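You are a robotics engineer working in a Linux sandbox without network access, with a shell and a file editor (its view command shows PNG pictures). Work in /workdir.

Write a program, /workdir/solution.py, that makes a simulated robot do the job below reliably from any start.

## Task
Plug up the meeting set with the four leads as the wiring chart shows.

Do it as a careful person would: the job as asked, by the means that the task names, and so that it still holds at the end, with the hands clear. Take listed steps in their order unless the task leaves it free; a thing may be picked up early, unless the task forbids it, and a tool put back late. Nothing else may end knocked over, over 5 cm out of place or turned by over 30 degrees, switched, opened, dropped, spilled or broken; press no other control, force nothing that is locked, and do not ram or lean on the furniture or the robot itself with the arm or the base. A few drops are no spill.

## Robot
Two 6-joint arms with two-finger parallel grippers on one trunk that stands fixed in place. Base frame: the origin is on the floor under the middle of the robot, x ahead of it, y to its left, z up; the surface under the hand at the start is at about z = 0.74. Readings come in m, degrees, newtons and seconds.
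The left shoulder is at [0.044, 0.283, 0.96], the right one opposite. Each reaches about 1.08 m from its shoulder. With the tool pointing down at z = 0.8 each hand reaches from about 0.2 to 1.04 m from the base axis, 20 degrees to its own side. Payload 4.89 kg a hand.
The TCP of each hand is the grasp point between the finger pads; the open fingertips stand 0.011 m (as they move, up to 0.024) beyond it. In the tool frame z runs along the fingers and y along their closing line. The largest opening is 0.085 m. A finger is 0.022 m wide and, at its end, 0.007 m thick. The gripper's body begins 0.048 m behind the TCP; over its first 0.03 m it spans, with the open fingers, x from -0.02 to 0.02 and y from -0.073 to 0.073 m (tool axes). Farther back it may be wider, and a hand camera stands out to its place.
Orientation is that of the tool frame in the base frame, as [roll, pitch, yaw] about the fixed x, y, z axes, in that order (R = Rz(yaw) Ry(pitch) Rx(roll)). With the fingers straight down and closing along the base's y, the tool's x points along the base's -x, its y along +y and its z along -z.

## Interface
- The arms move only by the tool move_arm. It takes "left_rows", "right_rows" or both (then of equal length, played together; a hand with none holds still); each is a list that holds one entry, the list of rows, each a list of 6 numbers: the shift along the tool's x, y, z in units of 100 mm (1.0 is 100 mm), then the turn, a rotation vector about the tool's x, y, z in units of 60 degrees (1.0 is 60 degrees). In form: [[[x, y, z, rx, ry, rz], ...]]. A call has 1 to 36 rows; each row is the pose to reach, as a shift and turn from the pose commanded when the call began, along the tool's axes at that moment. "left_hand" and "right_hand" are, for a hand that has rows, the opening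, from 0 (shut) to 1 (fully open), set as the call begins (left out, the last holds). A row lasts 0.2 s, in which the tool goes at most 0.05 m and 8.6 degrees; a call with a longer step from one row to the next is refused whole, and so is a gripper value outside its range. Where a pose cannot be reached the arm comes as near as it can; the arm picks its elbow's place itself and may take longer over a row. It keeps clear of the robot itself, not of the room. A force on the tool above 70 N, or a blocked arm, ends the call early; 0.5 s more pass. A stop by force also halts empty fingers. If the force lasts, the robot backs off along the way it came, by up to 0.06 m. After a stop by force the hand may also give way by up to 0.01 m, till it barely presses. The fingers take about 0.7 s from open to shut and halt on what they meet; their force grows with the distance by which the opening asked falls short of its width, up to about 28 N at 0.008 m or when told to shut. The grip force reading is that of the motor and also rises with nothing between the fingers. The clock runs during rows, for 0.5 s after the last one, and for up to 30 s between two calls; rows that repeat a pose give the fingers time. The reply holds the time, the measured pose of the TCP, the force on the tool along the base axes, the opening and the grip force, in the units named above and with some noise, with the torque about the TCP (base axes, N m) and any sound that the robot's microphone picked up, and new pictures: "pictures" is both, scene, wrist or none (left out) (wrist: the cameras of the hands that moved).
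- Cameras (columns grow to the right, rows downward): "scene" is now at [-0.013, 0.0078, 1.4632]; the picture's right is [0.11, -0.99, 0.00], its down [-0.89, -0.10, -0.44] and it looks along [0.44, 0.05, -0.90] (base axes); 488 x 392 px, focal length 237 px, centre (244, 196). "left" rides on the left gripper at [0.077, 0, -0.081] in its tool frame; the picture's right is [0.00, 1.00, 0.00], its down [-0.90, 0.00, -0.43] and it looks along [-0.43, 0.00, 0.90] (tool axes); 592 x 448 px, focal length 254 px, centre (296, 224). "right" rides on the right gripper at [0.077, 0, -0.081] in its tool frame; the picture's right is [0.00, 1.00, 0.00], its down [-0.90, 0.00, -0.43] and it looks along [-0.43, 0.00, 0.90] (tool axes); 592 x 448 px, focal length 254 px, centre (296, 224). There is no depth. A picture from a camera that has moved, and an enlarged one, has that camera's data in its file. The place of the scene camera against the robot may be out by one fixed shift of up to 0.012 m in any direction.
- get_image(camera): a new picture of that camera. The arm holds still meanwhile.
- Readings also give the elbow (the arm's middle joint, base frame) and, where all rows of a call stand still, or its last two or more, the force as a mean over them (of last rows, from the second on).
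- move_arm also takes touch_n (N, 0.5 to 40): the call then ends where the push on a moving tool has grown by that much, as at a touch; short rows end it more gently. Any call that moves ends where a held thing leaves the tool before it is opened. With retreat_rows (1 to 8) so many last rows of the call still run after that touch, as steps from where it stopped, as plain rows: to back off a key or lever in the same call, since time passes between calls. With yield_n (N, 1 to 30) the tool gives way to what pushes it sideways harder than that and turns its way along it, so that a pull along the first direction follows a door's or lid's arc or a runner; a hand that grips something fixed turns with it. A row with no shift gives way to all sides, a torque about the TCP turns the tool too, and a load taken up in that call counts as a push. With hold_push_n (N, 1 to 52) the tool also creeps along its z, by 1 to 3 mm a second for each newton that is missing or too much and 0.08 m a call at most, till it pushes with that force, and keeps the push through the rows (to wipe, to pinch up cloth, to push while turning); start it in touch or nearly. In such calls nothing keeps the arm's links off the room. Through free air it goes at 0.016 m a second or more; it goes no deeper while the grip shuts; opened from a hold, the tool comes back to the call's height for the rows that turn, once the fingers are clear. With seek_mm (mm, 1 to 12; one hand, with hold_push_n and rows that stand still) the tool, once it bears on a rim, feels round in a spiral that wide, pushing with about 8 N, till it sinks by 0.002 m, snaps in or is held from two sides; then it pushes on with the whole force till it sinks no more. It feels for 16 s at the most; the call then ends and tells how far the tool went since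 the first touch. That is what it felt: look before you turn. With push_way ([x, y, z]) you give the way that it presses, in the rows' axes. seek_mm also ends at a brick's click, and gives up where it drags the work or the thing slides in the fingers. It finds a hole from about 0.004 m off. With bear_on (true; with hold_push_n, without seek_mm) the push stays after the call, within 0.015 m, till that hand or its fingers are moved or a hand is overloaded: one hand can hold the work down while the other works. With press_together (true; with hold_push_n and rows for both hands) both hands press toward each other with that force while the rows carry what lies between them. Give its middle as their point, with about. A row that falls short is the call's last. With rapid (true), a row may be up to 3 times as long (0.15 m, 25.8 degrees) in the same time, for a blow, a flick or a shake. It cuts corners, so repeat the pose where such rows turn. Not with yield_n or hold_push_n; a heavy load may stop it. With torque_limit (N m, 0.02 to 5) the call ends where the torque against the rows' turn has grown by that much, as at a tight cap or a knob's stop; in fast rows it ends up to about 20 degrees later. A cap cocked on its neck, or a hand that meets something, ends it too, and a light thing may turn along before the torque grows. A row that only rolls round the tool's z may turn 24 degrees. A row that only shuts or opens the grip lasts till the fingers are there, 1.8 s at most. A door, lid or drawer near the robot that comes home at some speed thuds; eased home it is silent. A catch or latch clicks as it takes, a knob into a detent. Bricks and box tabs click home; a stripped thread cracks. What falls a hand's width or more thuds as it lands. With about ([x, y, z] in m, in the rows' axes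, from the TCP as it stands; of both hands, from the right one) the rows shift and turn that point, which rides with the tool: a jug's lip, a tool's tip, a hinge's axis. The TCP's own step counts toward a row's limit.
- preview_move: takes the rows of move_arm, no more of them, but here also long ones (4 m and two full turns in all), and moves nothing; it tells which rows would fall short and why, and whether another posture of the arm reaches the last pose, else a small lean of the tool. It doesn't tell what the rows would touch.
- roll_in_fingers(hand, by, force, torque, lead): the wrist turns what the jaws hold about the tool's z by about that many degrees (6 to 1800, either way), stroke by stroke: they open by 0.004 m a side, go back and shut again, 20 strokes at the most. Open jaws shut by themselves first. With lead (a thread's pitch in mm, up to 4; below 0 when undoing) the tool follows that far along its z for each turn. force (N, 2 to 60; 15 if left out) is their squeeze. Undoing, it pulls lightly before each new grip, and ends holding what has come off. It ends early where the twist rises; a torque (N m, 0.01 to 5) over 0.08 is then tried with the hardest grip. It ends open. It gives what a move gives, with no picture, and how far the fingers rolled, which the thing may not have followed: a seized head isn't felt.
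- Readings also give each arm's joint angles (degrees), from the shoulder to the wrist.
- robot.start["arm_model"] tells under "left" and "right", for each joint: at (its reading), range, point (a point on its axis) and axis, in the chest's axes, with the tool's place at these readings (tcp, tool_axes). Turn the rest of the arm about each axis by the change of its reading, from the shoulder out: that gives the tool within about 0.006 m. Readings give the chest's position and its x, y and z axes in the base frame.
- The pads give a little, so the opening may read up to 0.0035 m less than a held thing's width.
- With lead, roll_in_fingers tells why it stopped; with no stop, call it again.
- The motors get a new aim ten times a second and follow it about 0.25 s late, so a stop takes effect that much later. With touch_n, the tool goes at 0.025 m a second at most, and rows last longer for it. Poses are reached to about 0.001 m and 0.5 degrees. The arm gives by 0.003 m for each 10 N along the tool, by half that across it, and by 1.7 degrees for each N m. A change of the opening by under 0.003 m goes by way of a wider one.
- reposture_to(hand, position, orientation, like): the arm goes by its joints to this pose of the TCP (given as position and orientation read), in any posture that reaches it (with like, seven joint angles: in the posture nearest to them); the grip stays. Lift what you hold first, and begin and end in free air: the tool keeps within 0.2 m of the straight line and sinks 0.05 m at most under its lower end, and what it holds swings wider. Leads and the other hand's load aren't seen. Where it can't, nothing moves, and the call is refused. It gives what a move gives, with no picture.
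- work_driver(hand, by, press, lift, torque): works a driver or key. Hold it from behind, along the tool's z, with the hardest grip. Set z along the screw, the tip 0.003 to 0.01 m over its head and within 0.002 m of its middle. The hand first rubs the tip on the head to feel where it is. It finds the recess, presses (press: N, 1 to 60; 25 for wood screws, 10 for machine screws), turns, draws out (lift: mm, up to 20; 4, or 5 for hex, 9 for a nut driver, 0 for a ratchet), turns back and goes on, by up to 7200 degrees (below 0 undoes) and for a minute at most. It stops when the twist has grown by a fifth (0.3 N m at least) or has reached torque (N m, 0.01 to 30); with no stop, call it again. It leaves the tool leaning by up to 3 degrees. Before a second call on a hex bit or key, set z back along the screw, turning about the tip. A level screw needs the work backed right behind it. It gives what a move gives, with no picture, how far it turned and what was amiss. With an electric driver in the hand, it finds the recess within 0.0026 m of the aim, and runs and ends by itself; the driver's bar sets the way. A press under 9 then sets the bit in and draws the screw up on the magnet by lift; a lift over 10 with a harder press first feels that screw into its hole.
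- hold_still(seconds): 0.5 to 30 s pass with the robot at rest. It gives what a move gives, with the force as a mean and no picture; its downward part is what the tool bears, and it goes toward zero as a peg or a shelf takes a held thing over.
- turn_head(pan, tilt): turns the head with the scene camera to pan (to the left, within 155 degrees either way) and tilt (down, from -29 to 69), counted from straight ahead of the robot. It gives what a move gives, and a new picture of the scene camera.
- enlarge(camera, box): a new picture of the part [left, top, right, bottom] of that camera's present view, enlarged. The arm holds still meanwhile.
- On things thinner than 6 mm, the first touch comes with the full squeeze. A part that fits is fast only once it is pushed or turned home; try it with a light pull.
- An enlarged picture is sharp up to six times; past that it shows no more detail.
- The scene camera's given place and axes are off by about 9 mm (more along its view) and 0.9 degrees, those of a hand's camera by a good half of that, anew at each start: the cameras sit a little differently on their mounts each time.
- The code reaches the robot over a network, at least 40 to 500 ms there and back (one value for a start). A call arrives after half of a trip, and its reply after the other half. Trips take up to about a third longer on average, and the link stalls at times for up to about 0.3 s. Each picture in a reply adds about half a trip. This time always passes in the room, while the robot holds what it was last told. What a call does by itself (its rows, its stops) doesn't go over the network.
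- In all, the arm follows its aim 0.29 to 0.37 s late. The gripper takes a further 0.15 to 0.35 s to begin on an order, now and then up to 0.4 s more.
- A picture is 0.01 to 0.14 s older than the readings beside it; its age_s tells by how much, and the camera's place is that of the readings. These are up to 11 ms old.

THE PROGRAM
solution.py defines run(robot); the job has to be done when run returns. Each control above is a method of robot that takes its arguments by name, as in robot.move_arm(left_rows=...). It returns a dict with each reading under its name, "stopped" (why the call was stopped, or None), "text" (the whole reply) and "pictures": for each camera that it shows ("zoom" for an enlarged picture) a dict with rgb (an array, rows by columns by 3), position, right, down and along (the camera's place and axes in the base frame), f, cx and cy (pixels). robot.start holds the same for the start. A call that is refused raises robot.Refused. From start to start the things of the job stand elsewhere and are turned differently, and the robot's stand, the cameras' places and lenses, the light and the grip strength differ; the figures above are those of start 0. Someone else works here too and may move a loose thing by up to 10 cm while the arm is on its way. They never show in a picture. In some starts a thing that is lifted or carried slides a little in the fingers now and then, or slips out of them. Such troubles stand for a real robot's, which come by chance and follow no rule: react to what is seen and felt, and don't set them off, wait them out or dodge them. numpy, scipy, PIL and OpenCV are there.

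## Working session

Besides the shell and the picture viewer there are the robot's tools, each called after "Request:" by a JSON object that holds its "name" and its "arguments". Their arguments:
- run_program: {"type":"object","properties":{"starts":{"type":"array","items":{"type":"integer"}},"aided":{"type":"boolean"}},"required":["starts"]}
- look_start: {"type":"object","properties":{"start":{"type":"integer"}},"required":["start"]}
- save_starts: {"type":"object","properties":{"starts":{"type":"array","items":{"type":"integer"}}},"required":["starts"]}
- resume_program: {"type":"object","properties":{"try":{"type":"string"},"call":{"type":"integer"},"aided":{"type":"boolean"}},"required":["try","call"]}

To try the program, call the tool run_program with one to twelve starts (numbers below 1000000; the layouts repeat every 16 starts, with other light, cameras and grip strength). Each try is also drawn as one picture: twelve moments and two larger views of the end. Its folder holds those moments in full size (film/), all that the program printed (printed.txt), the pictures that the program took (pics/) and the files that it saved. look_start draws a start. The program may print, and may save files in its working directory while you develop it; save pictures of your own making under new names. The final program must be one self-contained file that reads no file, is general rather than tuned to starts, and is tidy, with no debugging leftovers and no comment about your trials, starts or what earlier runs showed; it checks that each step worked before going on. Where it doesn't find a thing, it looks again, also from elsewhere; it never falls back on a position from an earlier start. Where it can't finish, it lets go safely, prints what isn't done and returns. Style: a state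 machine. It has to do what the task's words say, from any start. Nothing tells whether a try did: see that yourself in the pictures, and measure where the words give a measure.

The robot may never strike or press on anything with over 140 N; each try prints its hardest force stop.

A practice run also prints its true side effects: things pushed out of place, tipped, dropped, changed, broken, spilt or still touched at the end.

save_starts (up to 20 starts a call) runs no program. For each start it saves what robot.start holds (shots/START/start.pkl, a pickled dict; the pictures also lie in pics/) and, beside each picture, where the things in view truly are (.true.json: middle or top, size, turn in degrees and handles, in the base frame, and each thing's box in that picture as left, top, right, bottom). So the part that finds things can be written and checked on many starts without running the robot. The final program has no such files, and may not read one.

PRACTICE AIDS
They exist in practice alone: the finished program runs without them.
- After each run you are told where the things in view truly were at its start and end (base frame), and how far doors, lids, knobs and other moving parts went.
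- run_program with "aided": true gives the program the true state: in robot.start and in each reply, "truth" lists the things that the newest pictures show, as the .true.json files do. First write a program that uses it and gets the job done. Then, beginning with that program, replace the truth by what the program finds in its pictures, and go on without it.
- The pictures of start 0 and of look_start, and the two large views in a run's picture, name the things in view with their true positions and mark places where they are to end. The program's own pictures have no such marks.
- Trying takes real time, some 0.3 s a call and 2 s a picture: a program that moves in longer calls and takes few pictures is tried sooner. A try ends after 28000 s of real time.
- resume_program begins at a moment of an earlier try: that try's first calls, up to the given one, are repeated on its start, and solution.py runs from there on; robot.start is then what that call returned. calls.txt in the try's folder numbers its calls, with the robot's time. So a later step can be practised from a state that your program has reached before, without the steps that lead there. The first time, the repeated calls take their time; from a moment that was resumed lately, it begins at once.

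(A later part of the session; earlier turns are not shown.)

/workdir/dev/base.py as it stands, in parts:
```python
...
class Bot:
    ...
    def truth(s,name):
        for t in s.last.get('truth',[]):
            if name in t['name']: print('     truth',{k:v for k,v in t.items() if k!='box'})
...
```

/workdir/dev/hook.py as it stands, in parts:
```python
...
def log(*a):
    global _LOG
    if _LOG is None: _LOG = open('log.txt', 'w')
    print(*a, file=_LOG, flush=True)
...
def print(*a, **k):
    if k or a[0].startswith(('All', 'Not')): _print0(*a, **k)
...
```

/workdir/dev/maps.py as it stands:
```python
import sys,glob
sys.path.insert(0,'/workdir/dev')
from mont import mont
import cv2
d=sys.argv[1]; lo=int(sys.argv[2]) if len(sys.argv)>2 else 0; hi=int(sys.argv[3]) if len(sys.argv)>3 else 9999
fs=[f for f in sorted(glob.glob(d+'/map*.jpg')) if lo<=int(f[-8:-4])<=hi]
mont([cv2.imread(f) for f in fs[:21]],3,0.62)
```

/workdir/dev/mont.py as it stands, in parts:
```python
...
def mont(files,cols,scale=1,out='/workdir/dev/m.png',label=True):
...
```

View /workdir/dev/m.png

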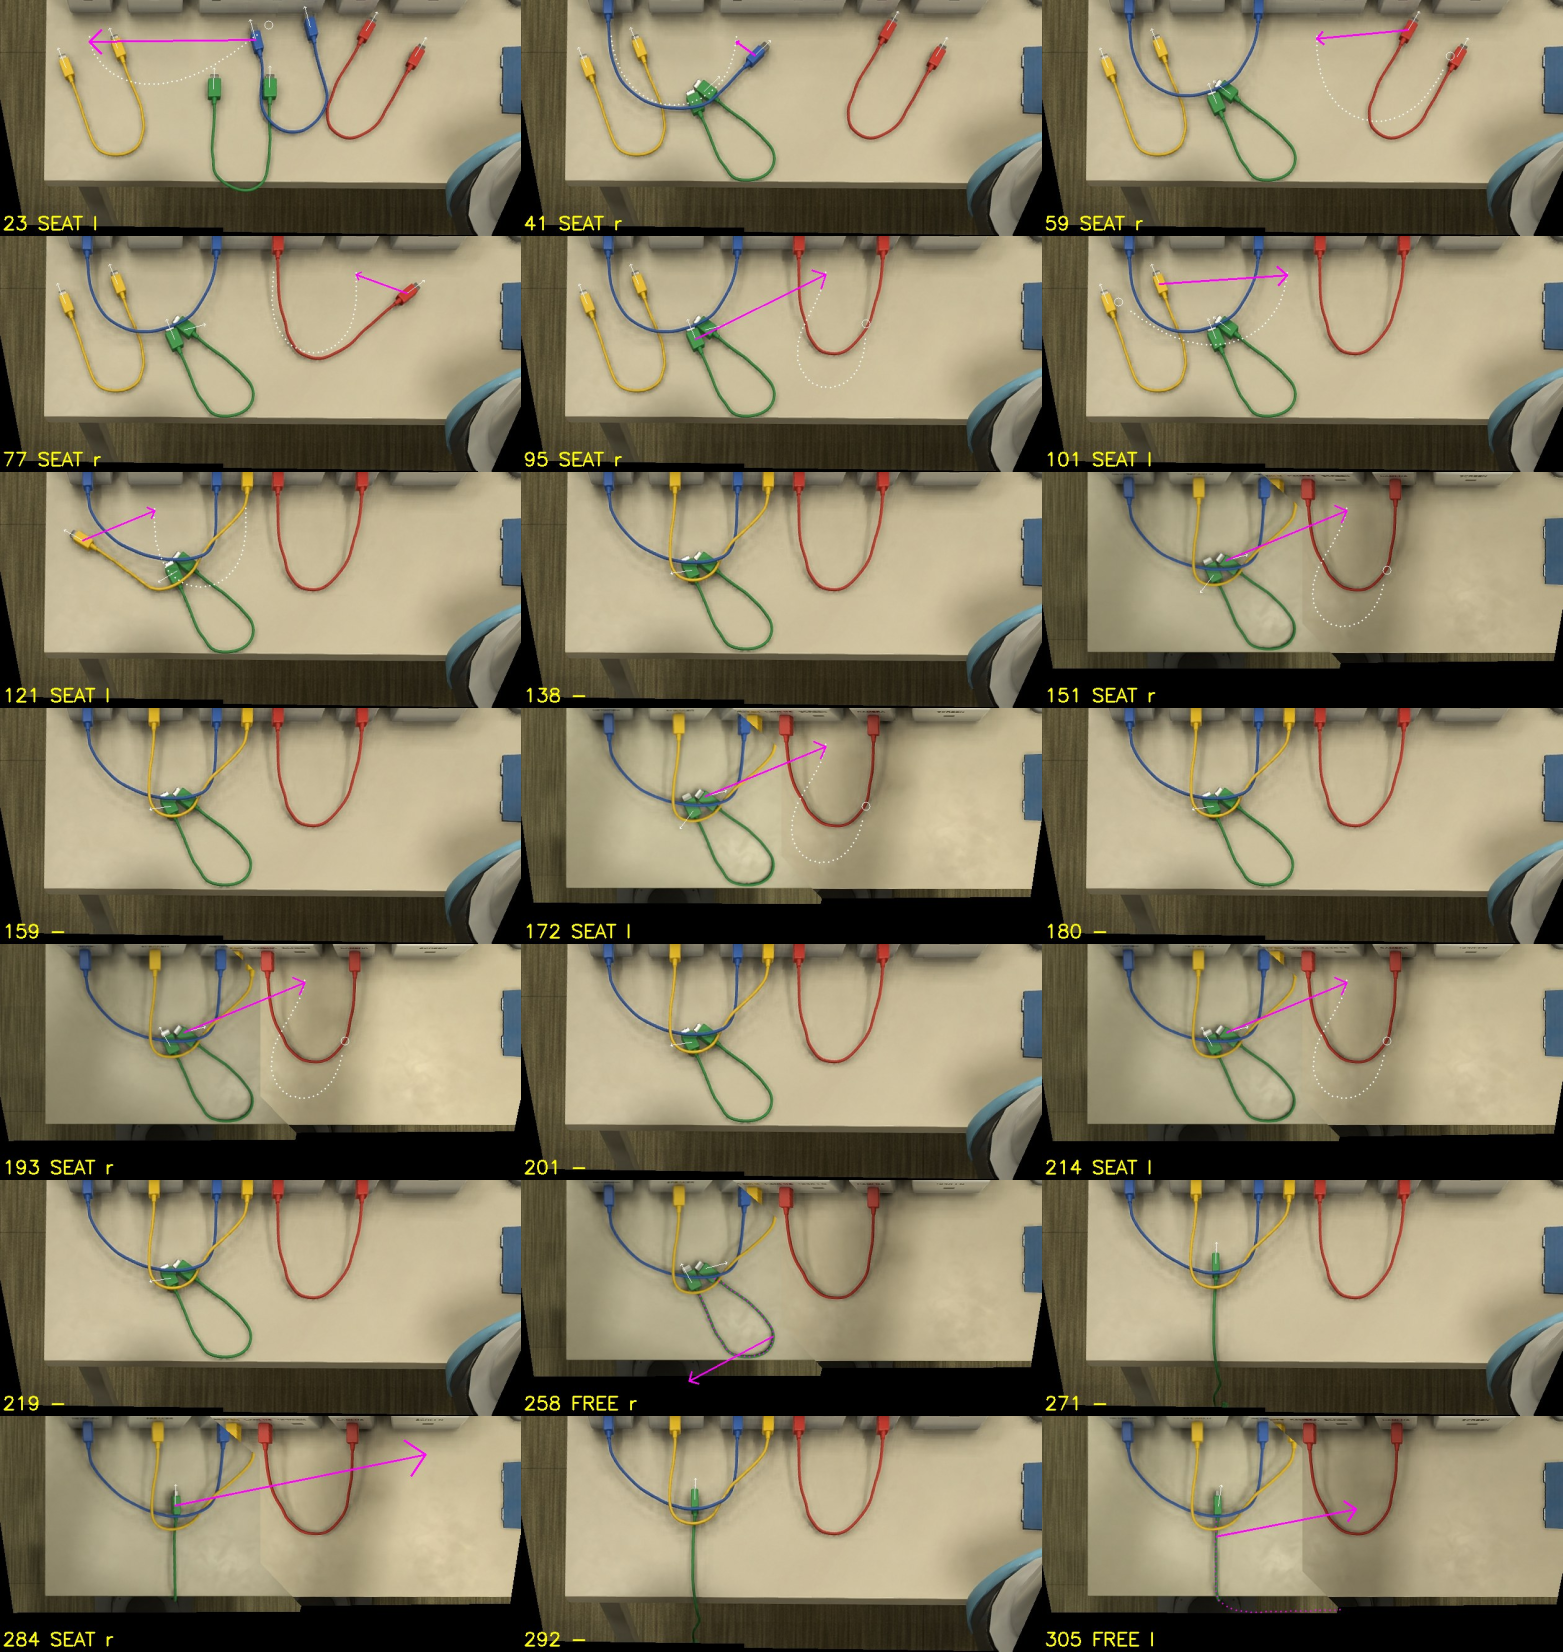

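```bash
cd /workdir && sed -n '/^CALIBRATE/,/plan #79/p' runs/016_start13/log.txt | cut -c1-200 | grep -v preview | sed -n '18,140p'
```

```text
   left Row(origin=array([ 0.5499, -0.0251,  0.7722]), yaw=-0.03067629618367587) [-0.0099 -0.0034 -0.0067  0.0018  0.0073  0.0004  0.0038]
   right Row(origin=array([ 0.5487, -0.0253,  0.7718]), yaw=0.0031833066501284497) [-0.0018 -0.003  -0.0034  0.0016  0.0033  0.003   0.0006]
  cpu 4.8
READ_CHART (t=65)
    #20 enlarge scene
SURVEY (t=65)
    #21 enlarge scene
    #22 enlarge scene
CHOOSE (t=65)
  seated []
  end 2 blue [-66.   30.  -25.5] [0. 0. 0.]
  end 0 blue [-65.  122.  -25.5] [0. 0. 0.]
  end 1 yellow [-84.  286.  -26.5] [0. 0. 0.]
  end 3 yellow [-78.  195.  -26.5] [0. 0. 0.]
  end 4 red [-127.  -192.   -26.5] [-22.5   0.    0. ]
  end 6 red [-168.  -273.   -26.5] [-22.5   0.    0. ]
  end 5 green [-56. -43. -26.] [22.5  0.   0. ]
  end 7 green [ -20. -126.  -26.] [22.5  0.   0. ]
  costs {0: 8.1, 1: 13.0, 2: 9.0, 3: 8.4, 4: 9.8, 5: 8.1, 6: 14.7, 7: 8.5} taking {2: 0.0, 0: 0.0, 1: 0.0, 3: 0.0, 4: 0.4, 6: 0.0, 5: 0.0, 7: 0.0}
  plan #23 SET_ASIDE 1 yellow [-84.  286.  -26.5] [0. 0. 0.] left 15.0 yaw 0
INSPECT (t=65)
    #24 t73.1 l n14 [-91.2 287.2 159.4] [179.9, 0.0, -180.0] F[ 0.4 -0.8 -0.3] w26.9 g0 left_hand=0.32
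    #25 enlarge left
      truth [-82. 283. -27.] yaw 3.0 tilt 90 [0.74, 0.751]
      truth [-77. 193. -27.] yaw 3.0 tilt 90 [0.74, 0.751]
      fit yellow [-80.  282.9 -28.9] [3.2 0.3 0.7] share 0.98  change [-0.   0.9 -2.6] [0.7 0.3 3.2]
    #27 t76.0 l n6 [-88.  284.   40.9] [-179.8, 14.8, -176.6] F[ 0.2 -0.2  0. ] w26.9 g0 
    #28 enlarge left
      truth [-82. 283. -27.] yaw 3.0 tilt 90 [0.74, 0.751]
      truth [-77. 193. -27.] yaw 3.0 tilt 90 [0.74, 0.751]
      fit yellow [-80.  283.2 -27.8] [3.2 0.2 0.2] share 0.99  change [0.  0.3 1.1] [-0.6 -0.1  0. ]
GRASP (t=76)
    #29 t77.5 l n1 [-88.2 281.5  13.6] [-179.8, 14.7, -176.7] F[ 0.8 -0.6 -0.8] w26.9 g0 
    #30 t79.3 l n2 [-89.4 282.5  -3.4] [179.7, 14.8, -176.8] F[-1.1 -0.2  0.3] w26.9 g0 touch_n=7.00
    #31 t81.3 l n4 [-89.4 282.5  -3.3] [179.7, 14.8, -176.8] F[ 0.1 -0.   0. ] w16.9 g29 left_hand=0.00
LAY_DOWN (t=81)
    #33 t84.5 l n10 [-139.1  297.2   16.2] [179.9, 15.1, 164.6] F[ 0.4  0.5 -0.8] w16.9 g30 
    #34 t86.3 l n2 [-138.3  298.    -2.9] [179.9, 15.1, 164.6] F[-0.1  0.6 -0.1] w16.9 g30 touch_n=6.00
RELEASE (t=86)
    #35 t88.3 l n4 [-138.2  298.    -3. ] [179.9, 15.1, 164.6] F[-0.1  0.2  0.1] w26.2 g0 left_hand=0.30
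    #36 t89.8 l n3 [-141.5  297.1   26.5] [179.9, 15.1, 164.6] F[-0.2  0.2  0.2] w26.2 g0 
SURVEY (t=90)
    #37 t94.8 l n21 [-269.1  714.6  305.8] [-179.8, 0.0, -179.8] F[1.  0.7 0.1] w26.2 g0 
    #38 enlarge scene
    #39 enlarge scene
CHOOSE (t=95)
  seated []
  end 2 blue [-66.   30.  -25.5] [0. 0. 0.]
  end 0 blue [-65.  122.  -25.5] [0. 0. 0.]
  end 3 yellow [-79.  197.  -26.5] [0. 0. 0.]
  end 1 yellow [-127.   300.   -26.5] [7.5 0.  0. ]
  end 4 red [-128.  -191.   -26.5] [-22.5   0.    0. ]
  end 6 red [-167.  -273.   -26.5] [-22.5   0.    0. ]
  end 7 green [ -20. -126.  -26.] [22.5  0.   0. ]
  end 5 green [-56. -42. -26.] [22.5  0.   0. ]
  costs {0: 4.4, 1: 12.5, 2: 5.3, 3: 8.5, 4: 6.6, 5: 4.4, 6: 11.3, 7: 4.9} taking {2: 0.0, 0: 0.0, 3: 0.0, 1: 0.0, 4: 0.5, 6: 0.0, 7: 0.0, 5: 0.0}
  plan #40 SEAT 0 blue [-65.  122.  -25.5] [0. 0. 0.] left 15.0 yaw 0
INSPECT (t=95)
    #41 t102.9 l n18 [-75.5 122.2 159.6] [-179.9, -0.2, 179.7] F[ 0.6 -0.7 -0.2] w24.7 g0 left_hand=0.29
    #42 enlarge left
      truth [-64. 120. -26.] yaw -1.0 tilt 90 [0.74, 0.753]
      truth [-66.  30. -26.] yaw -1.0 tilt 90 [0.74, 0.753]
      fit blue [-65.2 120.1 -26.9] [-1.3 -0.3 -0.8] share 0.98  change [-1.2 -0.9 -1.6] [-0.8 -0.2 -1.3]
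    #44 t105.9 l n6 [-72.3 121.9  41.1] [179.7, 15.2, 178.7] F[ 0.6 -0.3  0.1] w24.7 g0 
    #45 enlarge left
      truth [-64. 120. -26.] yaw -1.0 tilt 90 [0.74, 0.753]
      truth [-66.  30. -26.] yaw -1.0 tilt 90 [0.74, 0.753]
      fit blue [-64.8 119.9 -26.4] [-1.3 -1.2 -0.9] share 0.99  change [ 0.4 -0.2  0.5] [-0.1 -0.9 -0. ]
GRASP (t=106)
    #46 t107.4 l n1 [-73.3 120.   12.8] [-179.7, 16.4, 178.9] F[ 0.1 -0.1  0.3] w24.7 g0 
    #47 t109.2 l n2 [-73.3 120.2  -3.6] [179.8, 16.3, 178.7] F[ 0.2 -0.5 -0.6] w24.7 g0 touch_n=7.00
    #48 t111.2 l n4 [-73.3 120.2  -3.5] [179.8, 16.3, 178.7] F[-0.1 -0.3  0.1] w14.7 g30 left_hand=0.00
CARRY (t=111)
    #49 t115.5 l n17 [-55.7 274.1  21.8] [179.8, 15.0, 179.6] F[ 0.3  0.  -0.3] w14.7 g30 
ALIGN (t=116)
    #50 enlarge left
      truth [-47. 274.   0.] yaw 0.0 tilt 89 [0.765, 0.779]
      truth [-71.  54. -26.] yaw -48.0 tilt 90 [0.74, 0.753]
      fit blue [-44.  274.6  -3.4] [ 0.6 -2.3 -0. ] share 0.91  change [ 3.7  0.5 -2.2] [-0.2 -2.4  1. ]
      socket (array([-0. , -0.1, -0. ]), array([12.9,  8.8]))
PUSH (t=116)
    #51 t117.6 l n3 [-44.9 274.5  26.2] [-179.8, 12.5, 179.1] F[ 0.1  0.1 -0.1] w14.7 g30 
    #52 t120.8 l n11 [-23.7 275.2  24.8] [180.0, 11.7, 179.2] F[-13.9   3.6   1.1] w14.7 g30 touch_n=20.00
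    #53 t122.9 l n6 [-53.  273.1  26.5] [179.9, 13.8, 178.9] F[-0.1  0.1  0.2] w14.7 g30 
  MISS 0
ALIGN (t=123)
    #54 enlarge left
      truth [-45. 273.   4.] yaw -1.0 tilt 87 [0.768, 0.784]
      truth [-73.  66. -26.] yaw -47.0 tilt 90 [0.74, 0.753]
      fit blue [-42.  273.8   0.7] [-0.1 -0.1 -0.1] share 0.92  change [-0.1  0.4 -0.3] [-0.  1.  0.]
      socket (array([-0. ,  0. , -0.2]), array([13.1,  9.1]))
PUSH (t=123)
    #55 t125.0 l n2 [-45.8 275.5  27.1] [179.9, 13.8, 178.9] F[-0.3 -0.7 -0.5] w14.7 g30 
    #56 t126.3 l n2 [-44.9 274.5  28.1] [179.9, 13.8, 178.9] F[-0.4  0.  -0.7] w14.7 g30 
    #57 t128.8 l n10 [-33.4 273.5  27.4] [179.5, 13.0, 178.7] F[-1.2  0.  -0.8] w14.7 g30 touch_n=20.00 | touch
    #58 t130.7 l n5 [-57.6 274.5  28.2] [179.9, 14.2, 179.2] F[-0.1 -0.3 -0. ] w14.7 g30 
  MISS 0
ALIGN (t=131)
    #59 enlarge left
      truth [-49. 274.   6.] yaw -1.0 tilt 87 [0.77, 0.785]
      truth [-74.  69. -26.] yaw -45.0 tilt 90 [0.74, 0.753]
      fit blue [-46.1 274.9   2.3] [ 0.1 -0.6 -0.2] share 0.92  change [ 0.3 -0.3 -0.2] [-0.  -0.1 -0.1]
      socket (array([-0. , -0.2, -0.2]), array([12.9,  9. ]))
PUSH (t=131)
    #60 t133.0 l n3 [-45.2 274.6  24.6] [180.0, 13.7, 178.7] F[ 0.8  0.3 -0.6] w14.7 g30 
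    #61 t136.1 l n11 [-22.5 275.4  23.9] [179.6, 13.1, 179.0] F[-10.1   3.3   1.6] w14.7 g30 touch_n=20.00
    #62 t138.1 l n6 [-54.5 273.5  24.2] [-179.8, 13.9, 179.0] F[-0.3  0.1 -0.2] w14.7 g30 
  MISS 0
ALIGN (t=138)
    #63 enlarge left
      truth [-46. 273.   2.] yaw -1.0 tilt 87 [0.766, 0.781]
      truth [-75.  74. -26.] yaw -45.0 tilt 90 [0.74, 0.753]
      fit blue [-42.8 273.8  -1.8] [-0.1 -0.7 -0.4] share 0.91  change [ 0.4  0.  -0. ] [ 0.1 -0.4 -0. ]
      socket (array([-0. , -0.1,  0.1]), array([13.,  9.]))
PUSH (t=138)
    #64 t140.2 l n2 [-46.5 276.2  26.4] [179.7, 13.4, 178.9] F[ 0.1 -0.3 -0.5] w14.7 g30 
    #65 t143.2 l n11 [-23.6 275.8  24.8] [179.7, 12.7, 178.9] F[-10.7  -0.2   0.6] w14.7 g30 touch_n=20.00
    #66 t145.2 l n6 [-53.7 276.3  27.7] [179.8, 13.7, 178.8] F[-0.3 -0.3  0.1] w14.7 g30 
  MISS 0
ALIGN (t=145)
    #67 enlarge left
      truth [-46. 276.   5.] yaw -1.0 tilt 85 [0.768, 0.786]
      truth [-75.  77. -26.] yaw -46.0 tilt 90 [0.74, 0.753]
```

```bash
cd /workdir && cat dev/mont.py; python3 - <<'E'
import sys,glob; sys.path.insert(0,'dev')
from mont import mont
import cv2
fs=sorted(glob.glob('runs/016_start13/v0*_align.jpg'))
print([f[-15:-10] for f in fs])
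mont([cv2.imread(f) for f in fs[:12]],3,0.85)
E
```

```text
import sys,cv2,numpy as np
def mont(files,cols,scale=1,out='/workdir/dev/m.png',label=True):
    ims=[]
    for f in files:
        im=cv2.imread(f) if isinstance(f,str) else f
        im=cv2.resize(im,None,fx=scale,fy=scale,interpolation=cv2.INTER_CUBIC if scale>1 else cv2.INTER_AREA)
        if label and isinstance(f,str): cv2.putText(im,'/'.join(f.split('/')[-3:]).replace('pics/','')[-40:],(3,14),0,0.45,(0,255,255),1)
        ims.append(im)
    h=max(i.shape[0] for i in ims);w=max(i.shape[1] for i in ims)
    rows=(len(ims)+cols-1)//cols
    M=np.zeros((rows*h,cols*w,3),np.uint8)
    for k,i in enumerate(ims):
        M[k//cols*h:k//cols*h+i.shape[0],k%cols*w:k%cols*w+i.shape[1]]=i
    cv2.imwrite(out,M)
if __name__=='__main__':
    mont(sys.argv[3:],int(sys.argv[1]),float(sys.argv[2]))
['v0050', 'v0054', 'v0059', 'v0063', 'v0067', 'v0089', 'v0095', 'v0101', 'v0107', 'v0111', 'v0133', 'v0151', 'v0170', 'v0188', 'v0207', 'v0226', 'v0228', 'v0247', 'v0252', 'v0258', 'v0262', 'v0266', 'v0288', 'v0292', 'v0296', 'v0300', 'v0304', 'v0339', 'v0420', 'v0449', 'v0468', 'v0470', 'v0475', 'v0479', 'v0483', 'v0488', 'v0512']
```

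View /workdir/dev/m.png

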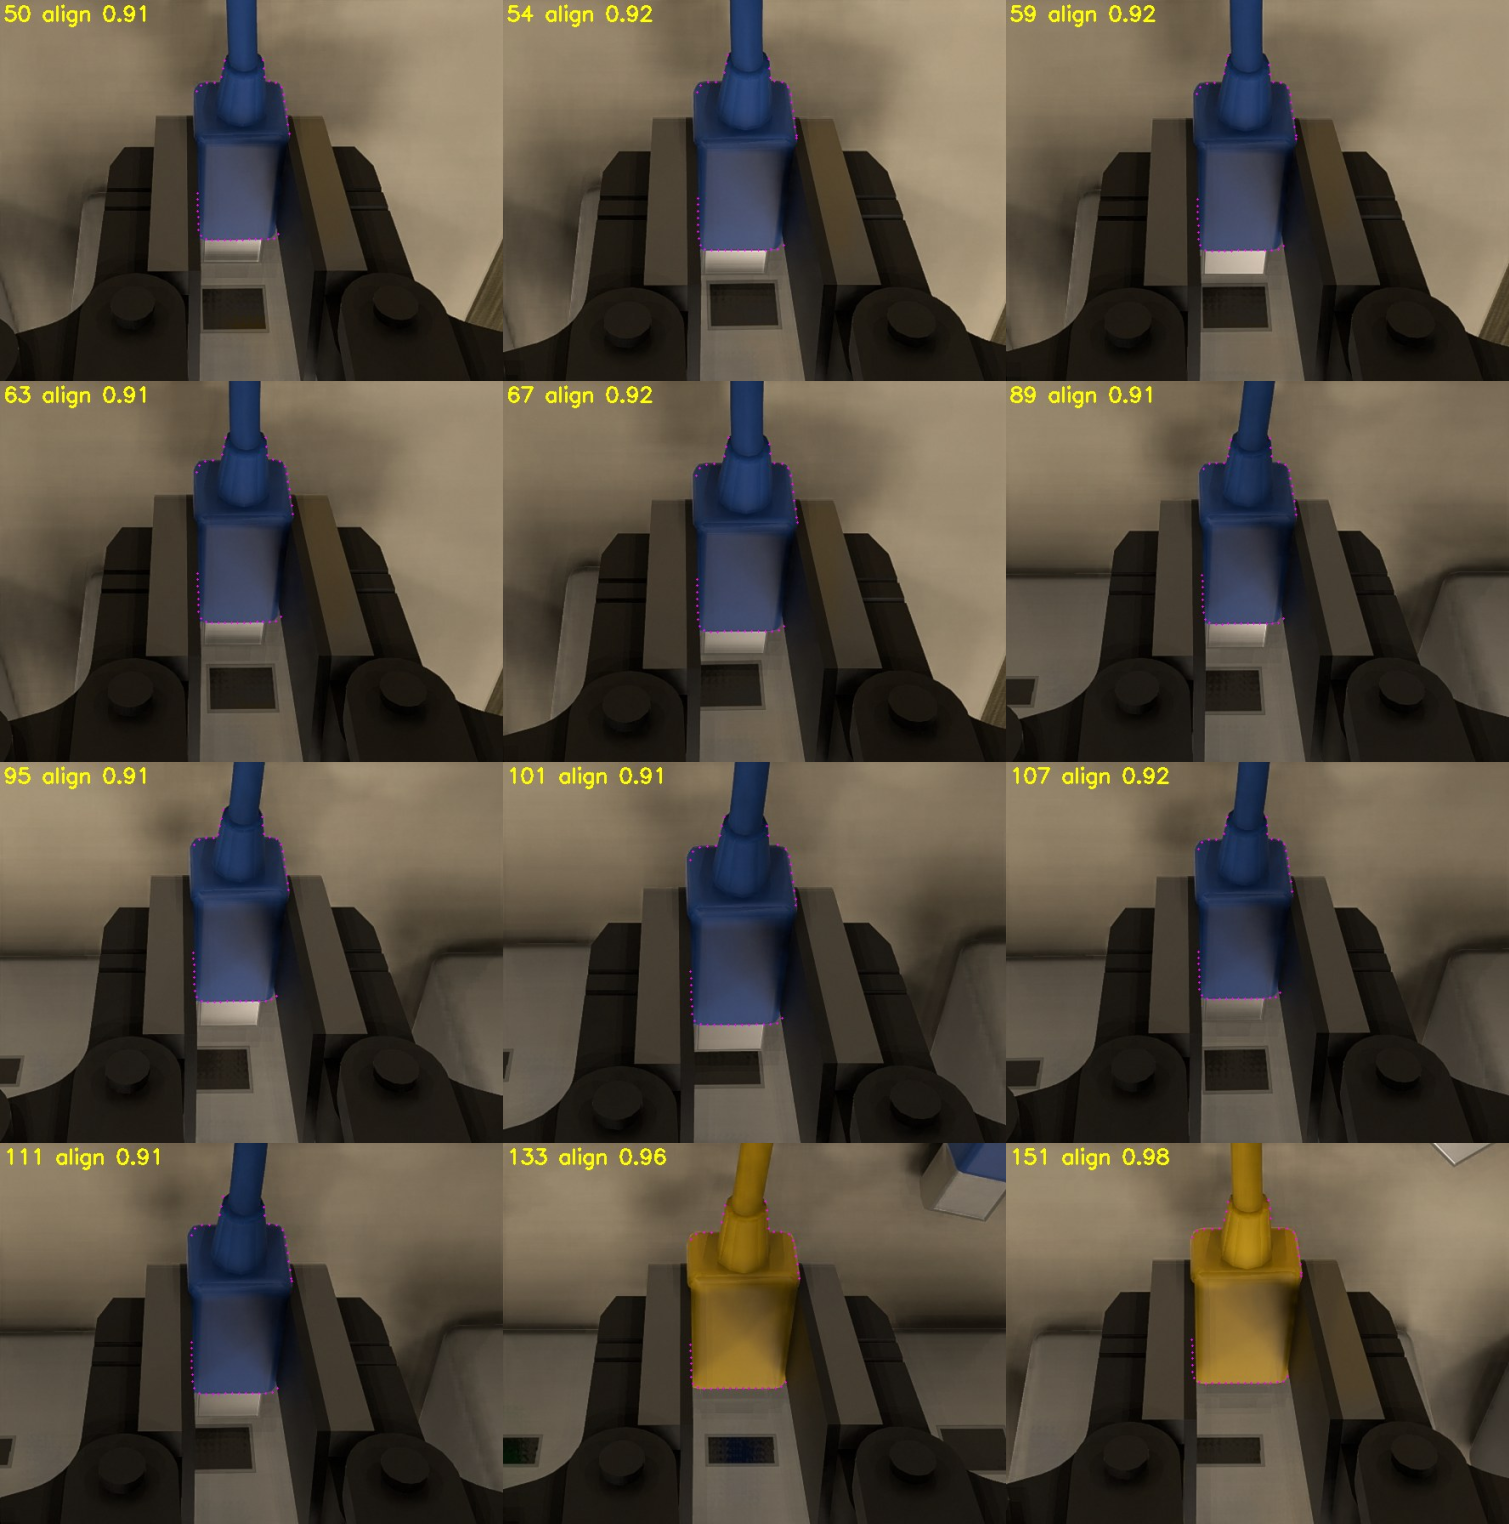

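```bash
cd /workdir && cat > dev/t_held.py <<'E'
import sys,glob,re,numpy as np
np.set_printoptions(suppress=True,linewidth=200,precision=1)
out=[]
for d in sorted(sum([glob.glob('runs/%s_*'%r) for r in sys.argv[1:]],[])):
    state=None;truth=[];first=False
    for l in open(d+'/log.txt'):
        if re.match(r'[A-Z_]+ \(t=',l):
            first=(state=='CARRY'); state=l.split()[0]
        m=re.match(r'    #(\d+) enlarge (\w+)',l)
        if m: truth=[];call=int(m[1]);cam=m[2]
        m=re.match(r'      truth \[(.*?)\] yaw (\S+) tilt (\S+) \[(.*?)\]',l)
        if m: truth.append((np.array(m[1].split(),float),float(m[3])))
        m=re.match(r'      fit (\w+) \[(.*?)\] \[(.*?)\] share (\S+)  change \[(.*?)\] \[(.*?)\]',l)
        if m and state=='ALIGN' and truth and first:
            first=False
            p=np.array(m[2].split(),float);c=np.array(m[5].split(),float);r=np.array(m[6].split(),float)
            t=min(truth,key=lambda t:np.linalg.norm(t[0]-p))
            out.append((d[5:],call,cam[0],m[1],p-t[0],p-c-t[0],float(m[4]),r[1],t[1]))
for o in out:
    if np.abs(o[4]).max()>1.9 or np.abs(o[5]).max()>2.5: print(*o)
for c in ('blue','yellow','red','green'):
    a=np.array([o[4] for o in out if o[3]==c and o[6]>.6]);b=np.array([o[5] for o in out if o[3]==c and o[6]>.6])
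    print(c,len(a),'fit',a.mean(0),a.std(0),'guess',np.median(b,0),b.std(0))
E
python3 dev/t_held.py 015 016; grep -h snap runs/01[56]_*/log.txt | sed 's/.*F\[/F[/' | cut -c1-90 | head -20
```

```text
015_start0 33 r blue [ 1.7 -0.3 -2.9] [-2.3  0.4 -0.5] 0.96 -3.2 90.0
015_start0 248 l yellow [ 2.9  0.  -1. ] [ 3.   0.5 -2. ] 0.99 0.7 89.0
015_start1 87 r green [ 3.2 -1.1 -1.3] [ 3.6 -0.4 -2.2] 0.99 0.6 89.0
015_start1 105 r green [ 2.2 -1.1 -1.3] [ 2.3 -0.1 -2.3] 0.98 0.8 90.0
015_start1 125 r yellow [ 3.2  0.  -0.9] [ 3.2  0.8 -1.7] 0.99 -0.5 90.0
015_start1 182 r red [ 2.  -0.1 -0.4] [1.3 0.7 0.2] 0.99 -0.5 90.0
015_start2 87 l yellow [ 2.5  0.1 -0.9] [ 2.6  0.1 -2. ] 0.99 0.2 90.0
015_start2 106 l yellow [ 2.8  0.5 -1.5] [ 2.   0.3 -2.1] 0.99 0.5 89.0
015_start2 163 r green [ 2.  -0.5 -1.1] [ 2.2 -0.5 -2. ] 0.99 -0.1 90.0
015_start3 126 r green [ 3.   0.6 -1. ] [ 2.8  0.2 -1.3] 0.99 0.3 89.0
015_start3 146 r green [ 3.1  0.3 -1. ] [ 2.7  0.  -1.6] 0.99 0.7 89.0
015_start3 187 r red [ 2.9 -0.1 -1. ] [ 1.5 -0.3 -0.8] 0.99 -0.3 90.0
015_start4 87 l yellow [ 2.6 -0.8 -1. ] [ 3.5  0.  -2.2] 0.99 0.1 90.0
015_start4 105 l yellow [ 2.8 -0.6 -1.7] [ 1.9  0.  -2.1] 0.99 -2.8 92.0
015_start4 178 r green [ 1.2  0.7 -0.3] [ 2.6  0.5 -2.3] 0.99 1.6 89.0
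015_start5 217 l yellow [ 2.4  0.  -0.7] [ 2.8  0.2 -2.5] 0.99 1.6 89.0
015_start5 237 l green [ 2.3  0.  -1.4] [ 1.6  0.1 -2. ] 0.99 0.0 90.0
015_start6 52 l yellow [ 1.3 -0.9 -1.1] [ 1.5 -0.4 -2.6] 0.99 0.7 89.0
015_start6 89 r red [2.3 0.  0. ] [ 1.9 -0.6  0.1] 1.0 0.0 90.0
015_start6 107 r red [ 2.3  1.  -0.2] [ 1.2  0.3 -0.8] 0.98 0.7 89.0
015_start6 127 r green [ 2.4  0.5 -0.3] [ 2.5 -0.7 -1.2] 0.99 1.2 89.0
015_start6 145 r green [2. 0. 0.] [ 2.6 -0.7 -0.6] 0.99 0.4 89.0
015_start7 69 l yellow [ 2.1  0.3 -0.9] [ 2.8 -0.1 -2.7] 0.99 1.0 89.0
015_start7 105 r green [ 2.1 -0.3 -1.6] [ 1.2  0.5 -1.8] 0.99 -0.0 90.0
016_start10 52 r blue [-2.2  0.  -0.4] [-2.  -0.1  0.3] 0.99 -0.1 90.0
016_start10 179 l yellow [ 2.   0.2 -0.5] [ 1.3 -0.2 -1. ] 0.99 0.6 89.0
016_start11 50 l blue [ 0.4  0.8 -2.6] [-2.1  1.2 -1.9] 0.96 -0.8 89.0
016_start11 87 r red [2.2 2.1 0.4] [1.3 0.5 0.1] 0.99 -0.1 90.0
016_start11 105 r red [2.3 2.4 0.9] [1.3 0.8 0.3] 0.99 0.7 90.0
016_start11 124 l yellow [ 1.6  0.8 -2. ] [ 1.7  0.6 -2.7] 1.0 0.3 90.0
016_start11 165 r green [ 2.8  2.3 -0.8] [ 2.2  0.6 -1.9] 1.0 0.3 90.0
016_start11 185 r green [ 3.   1.5 -0.6] [ 2.6 -0.1 -1.8] 0.99 1.7 88.0
016_start12 98 l green [ 2.5 -0.2 -0.6] [ 2.1 -0.4 -1. ] 0.99 0.6 89.0
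016_start12 167 l yellow [ 2.9  0.2 -0.4] [ 3.5  0.  -1.2] 0.99 0.8 89.0
016_start13 50 l blue [ 3.   0.6 -3.4] [-0.7  0.1 -1.2] 0.91 -2.4 89.0
016_start13 89 l blue [ 2.5  0.9 -3.6] [-1.4  0.2 -0.8] 0.91 -3.4 89.0
016_start13 133 l yellow [ 3.4  0.9 -1.7] [ 1.7  0.4 -1.1] 0.96 -1.7 90.0
016_start13 247 l blue [ 2.5  0.6 -3. ] [-1.3 -0.1 -1.2] 0.91 -3.3 90.0
016_start13 288 l blue [ 2.2  0.6 -2.8] [-0.8 -0.1 -0.4] 0.91 -3.3 90.0
016_start13 339 l blue [ 1.3  0.4 -3.2] [-1.2 -0.3 -0.4] 0.92 -3.2 89.0
016_start13 420 l blue [ 5.   1.2 -5.7] [ 0.7  0.5 -2.2] 0.56 -3.2 87.0
016_start13 449 l yellow [ 4.7  0.7 -1.8] [ 2.4  0.2 -1.3] 0.96 -1.8 89.0
016_start13 468 l blue [ 2.9  0.9 -2.9] [-0.5  0.2 -0.1] 0.91 -5.9 92.0
016_start13 512 l blue [ 2.8  0.8 -3.1] [-0.5  0.  -1.2] 0.91 -3.3 90.0
016_start14 200 r yellow [ 2.3 -0.8 -2.1] [-2.9 -0.1 -3. ] 0.94 -3.5 92.0
016_start15 33 l blue [-0.2  0.5 -2. ] [-2.1  0.  -0.7] 0.97 -1.6 90.0
016_start15 72 r green [2.1 0.5 0.2] [ 1.6 -0.2 -0.5] 0.99 -3.4 93.0
016_start15 92 r green [ 2.4  1.4 -0.4] [ 2.3  0.7 -1.7] 0.99 1.3 89.0
016_start15 111 l yellow [ 1.8  1.4 -1.9] [ 1.5  0.8 -3.3] 1.0 0.2 90.0
016_start15 130 r yellow [ 2.6  1.2 -0.4] [ 2.6  1.1 -1.5] 0.99 0.8 89.0
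016_start15 187 r red [2.1 0.5 0.3] [ 1.4 -0.1 -0.3] 0.99 0.7 89.0
016_start8 69 r red [ 2.   0.6 -0.9] [ 1.2  0.1 -0.8] 0.98 -0.0 89.0
016_start8 131 l yellow [ 2.2 -1.1 -1.4] [ 1.9 -0.2 -2.7] 0.99 0.7 89.0
blue 38 fit [ 0.3  0.3 -1.2] [1.3 0.6 1.2] guess [-1.   0.2 -0.5] [0.7 0.3 0.6]
yellow 33 fit [ 2.   0.1 -1.1] [0.9 0.6 0.6] guess [ 1.7  0.1 -2. ] [1.1 0.4 0.6]
red 32 fit [ 1.1  0.2 -0.4] [0.8 0.7 0.6] guess [ 1.1  0.2 -0.7] [0.6 0.3 0.5]
green 30 fit [ 1.7  0.1 -0.8] [0.9 0.8 0.5] guess [ 1.4  0.1 -1.6] [1.  0.4 0.5]
F[-8.  -0.8 -2.2] w21.0 g28 touch_n=20.00 | heard: snap
F[-12.2  -0.5   3.2] w21.0 g28 touch_n=20.00 | heard: snap
F[-11.1   0.6   1.4] w17.1 g28 touch_n=20.00 | heard: snap
F[-9.1  1.9 -3.3] w17.3 g28 touch_n=20.00 | heard: snap
F[-15.5   0.8   1.9] w14.7 g28 touch_n=20.00 | heard: snap
F[-11.1  -0.2   1.9] w17.2 g28 touch_n=20.00 | heard: snap
F[-14.3  -5.7   5.2] w15.2 g28 touch_n=20.00 | heard: snap
F[-13.3   3.4  -0.7] w17.3 g28 touch_n=20.00 | heard: snap
F[-12.9  -0.3   3.1] w14.8 g26 touch_n=20.00 | heard: snap
F[-11.5  -1.1   3.5] w14.9 g25 touch_n=20.00 | heard: snap
F[-9.3 -0.3 -1.4] w20.6 g25 touch_n=20.00 | heard: snap
F[-12.   -1.5   0.1] w21.2 g25 touch_n=20.00 | heard: snap
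F[-11.6  -3.3   0.6] w16.8 g25 touch_n=20.00 | heard: snap
F[-10.1  -2.2   1.8] w17.1 g25 touch_n=20.00 | heard: snap
F[-16.8   0.4   1.5] w16.8 g25 touch_n=20.00 | heard: snap
F[-11.2  -1.    1.2] w16.6 g24 touch_n=20.00 | heard: snap
F[-16.5   1.2   2.4] w14.7 g34 touch_n=20.00 | heard: snap
F[-13.6  -0.1   1.2] w14.8 g34 touch_n=20.00 | heard: snap
F[-12.3   0.7   0.8] w16.6 g34 touch_n=20.00 | heard: snap
F[-13.5   1.1   2.1] w17.3 g33 touch_n=20.00 | heard: snap
```

```bash
cd /workdir && ls runs/016_start9/film runs/016_start9/pics | head -30; python3 - <<'E'
import sys,glob; sys.path.insert(0,'dev')
from mont import mont
import cv2
fs=[]
for r in ('016_start9','016_start10','016_start14','016_start15','016_start13','015_start3'):
    f=sorted(glob.glob('runs/%s/film/*'%r)); fs.append(f[-1])
print(fs)
mont(fs,2,1.0)
E
```

```text
runs/016_start9/film:
00_0s.png
01_30s.png
02_60s.png
03_81s.png
04_110s.png
05_142s.png
06_181s.png
07_231s.png
08_289s.png
09_344s.png
10_432s.png
11_523s.png

runs/016_start9/pics:
000_left.json
000_left.png
000_right.json
000_right.png
000_scene.json
000_scene.png
002_scene.json
002_scene.png
003_zoom.json
003_zoom.png
004_left.json
004_left.png
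006_left.json
006_left.png
007_left.json
['runs/016_start9/film/11_523s.png', 'runs/016_start10/film/11_437s.png', 'runs/016_start14/film/11_403s.png', 'runs/016_start15/film/11_440s.png', 'runs/016_start13/film/11_965s.png', 'runs/015_start3/film/11_362s.png']
```

View /workdir/dev/m.png

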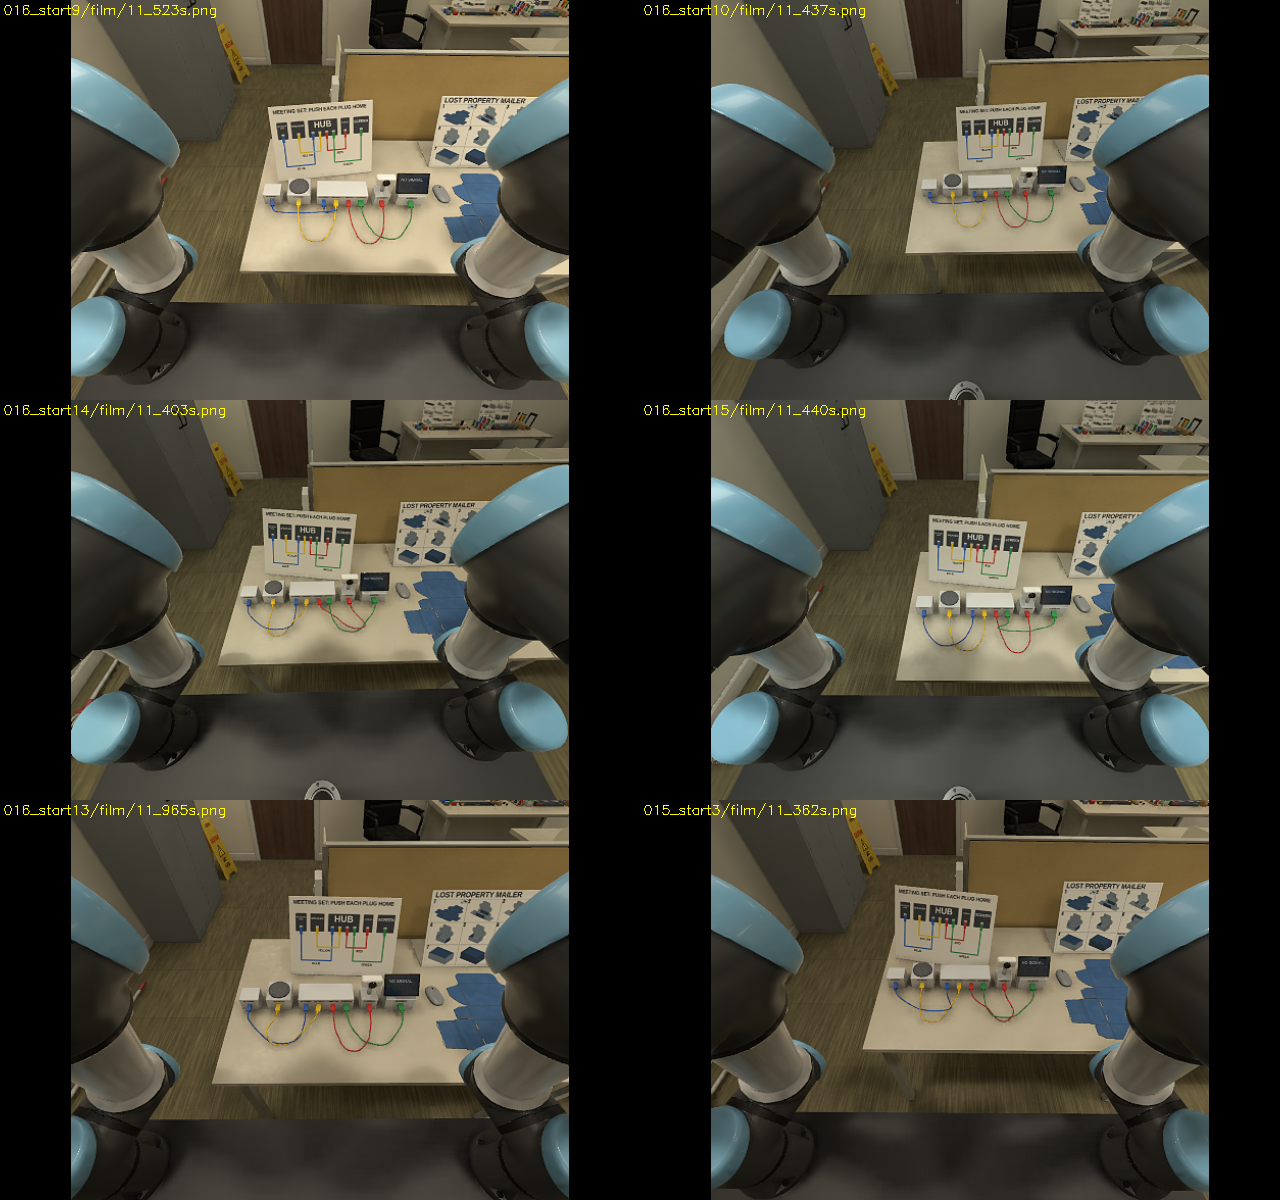

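View /workdir/runs/016_start10/film.png

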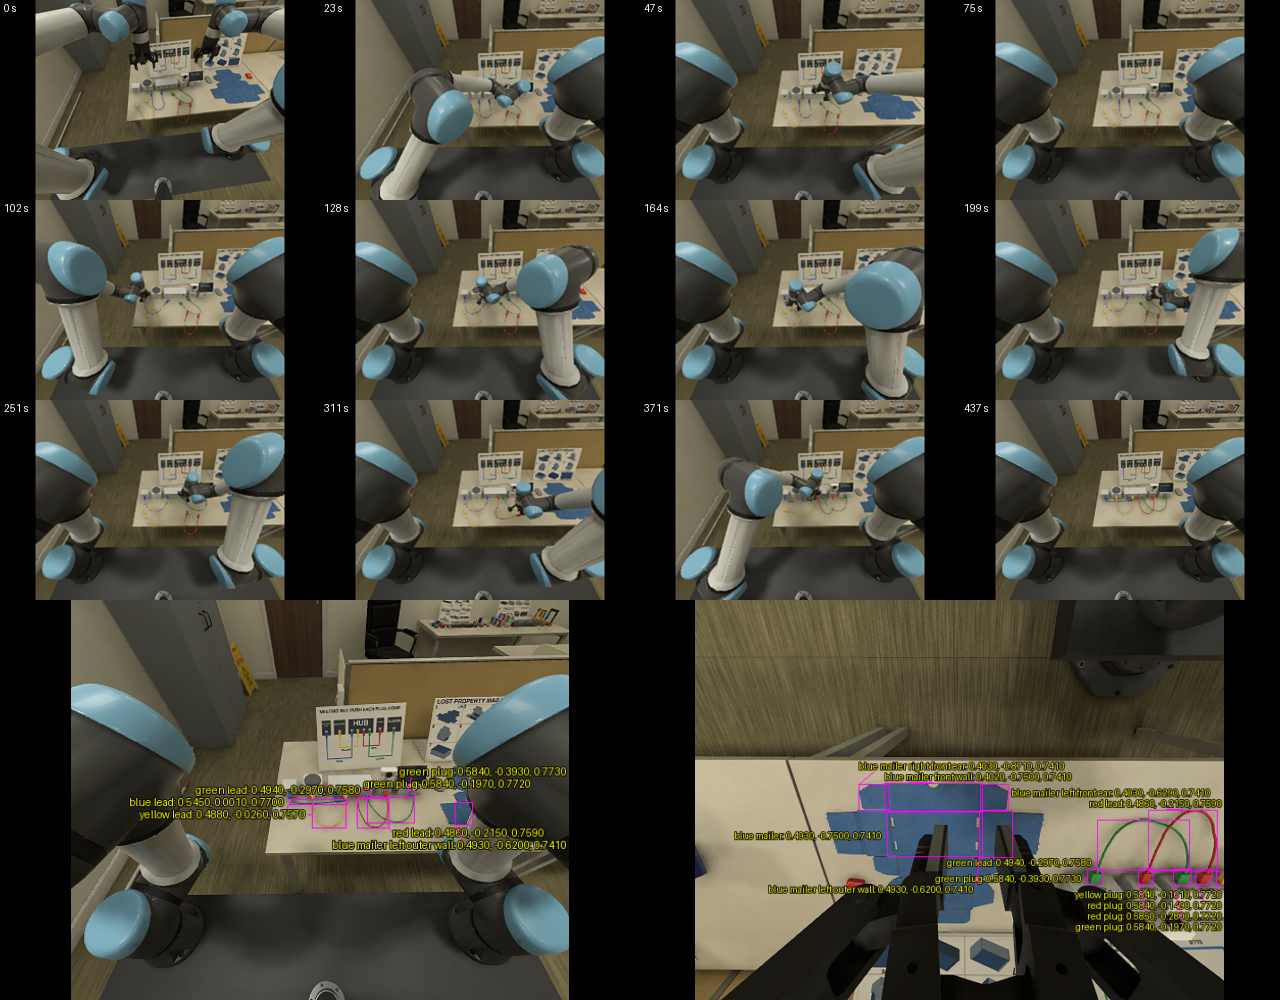

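```bash
cd /workdir && python3 dev/maps.py runs/016_start10 && cp dev/m.png dev/m1.png && python3 dev/maps.py runs/016_start14
```

```text
(no output)
```

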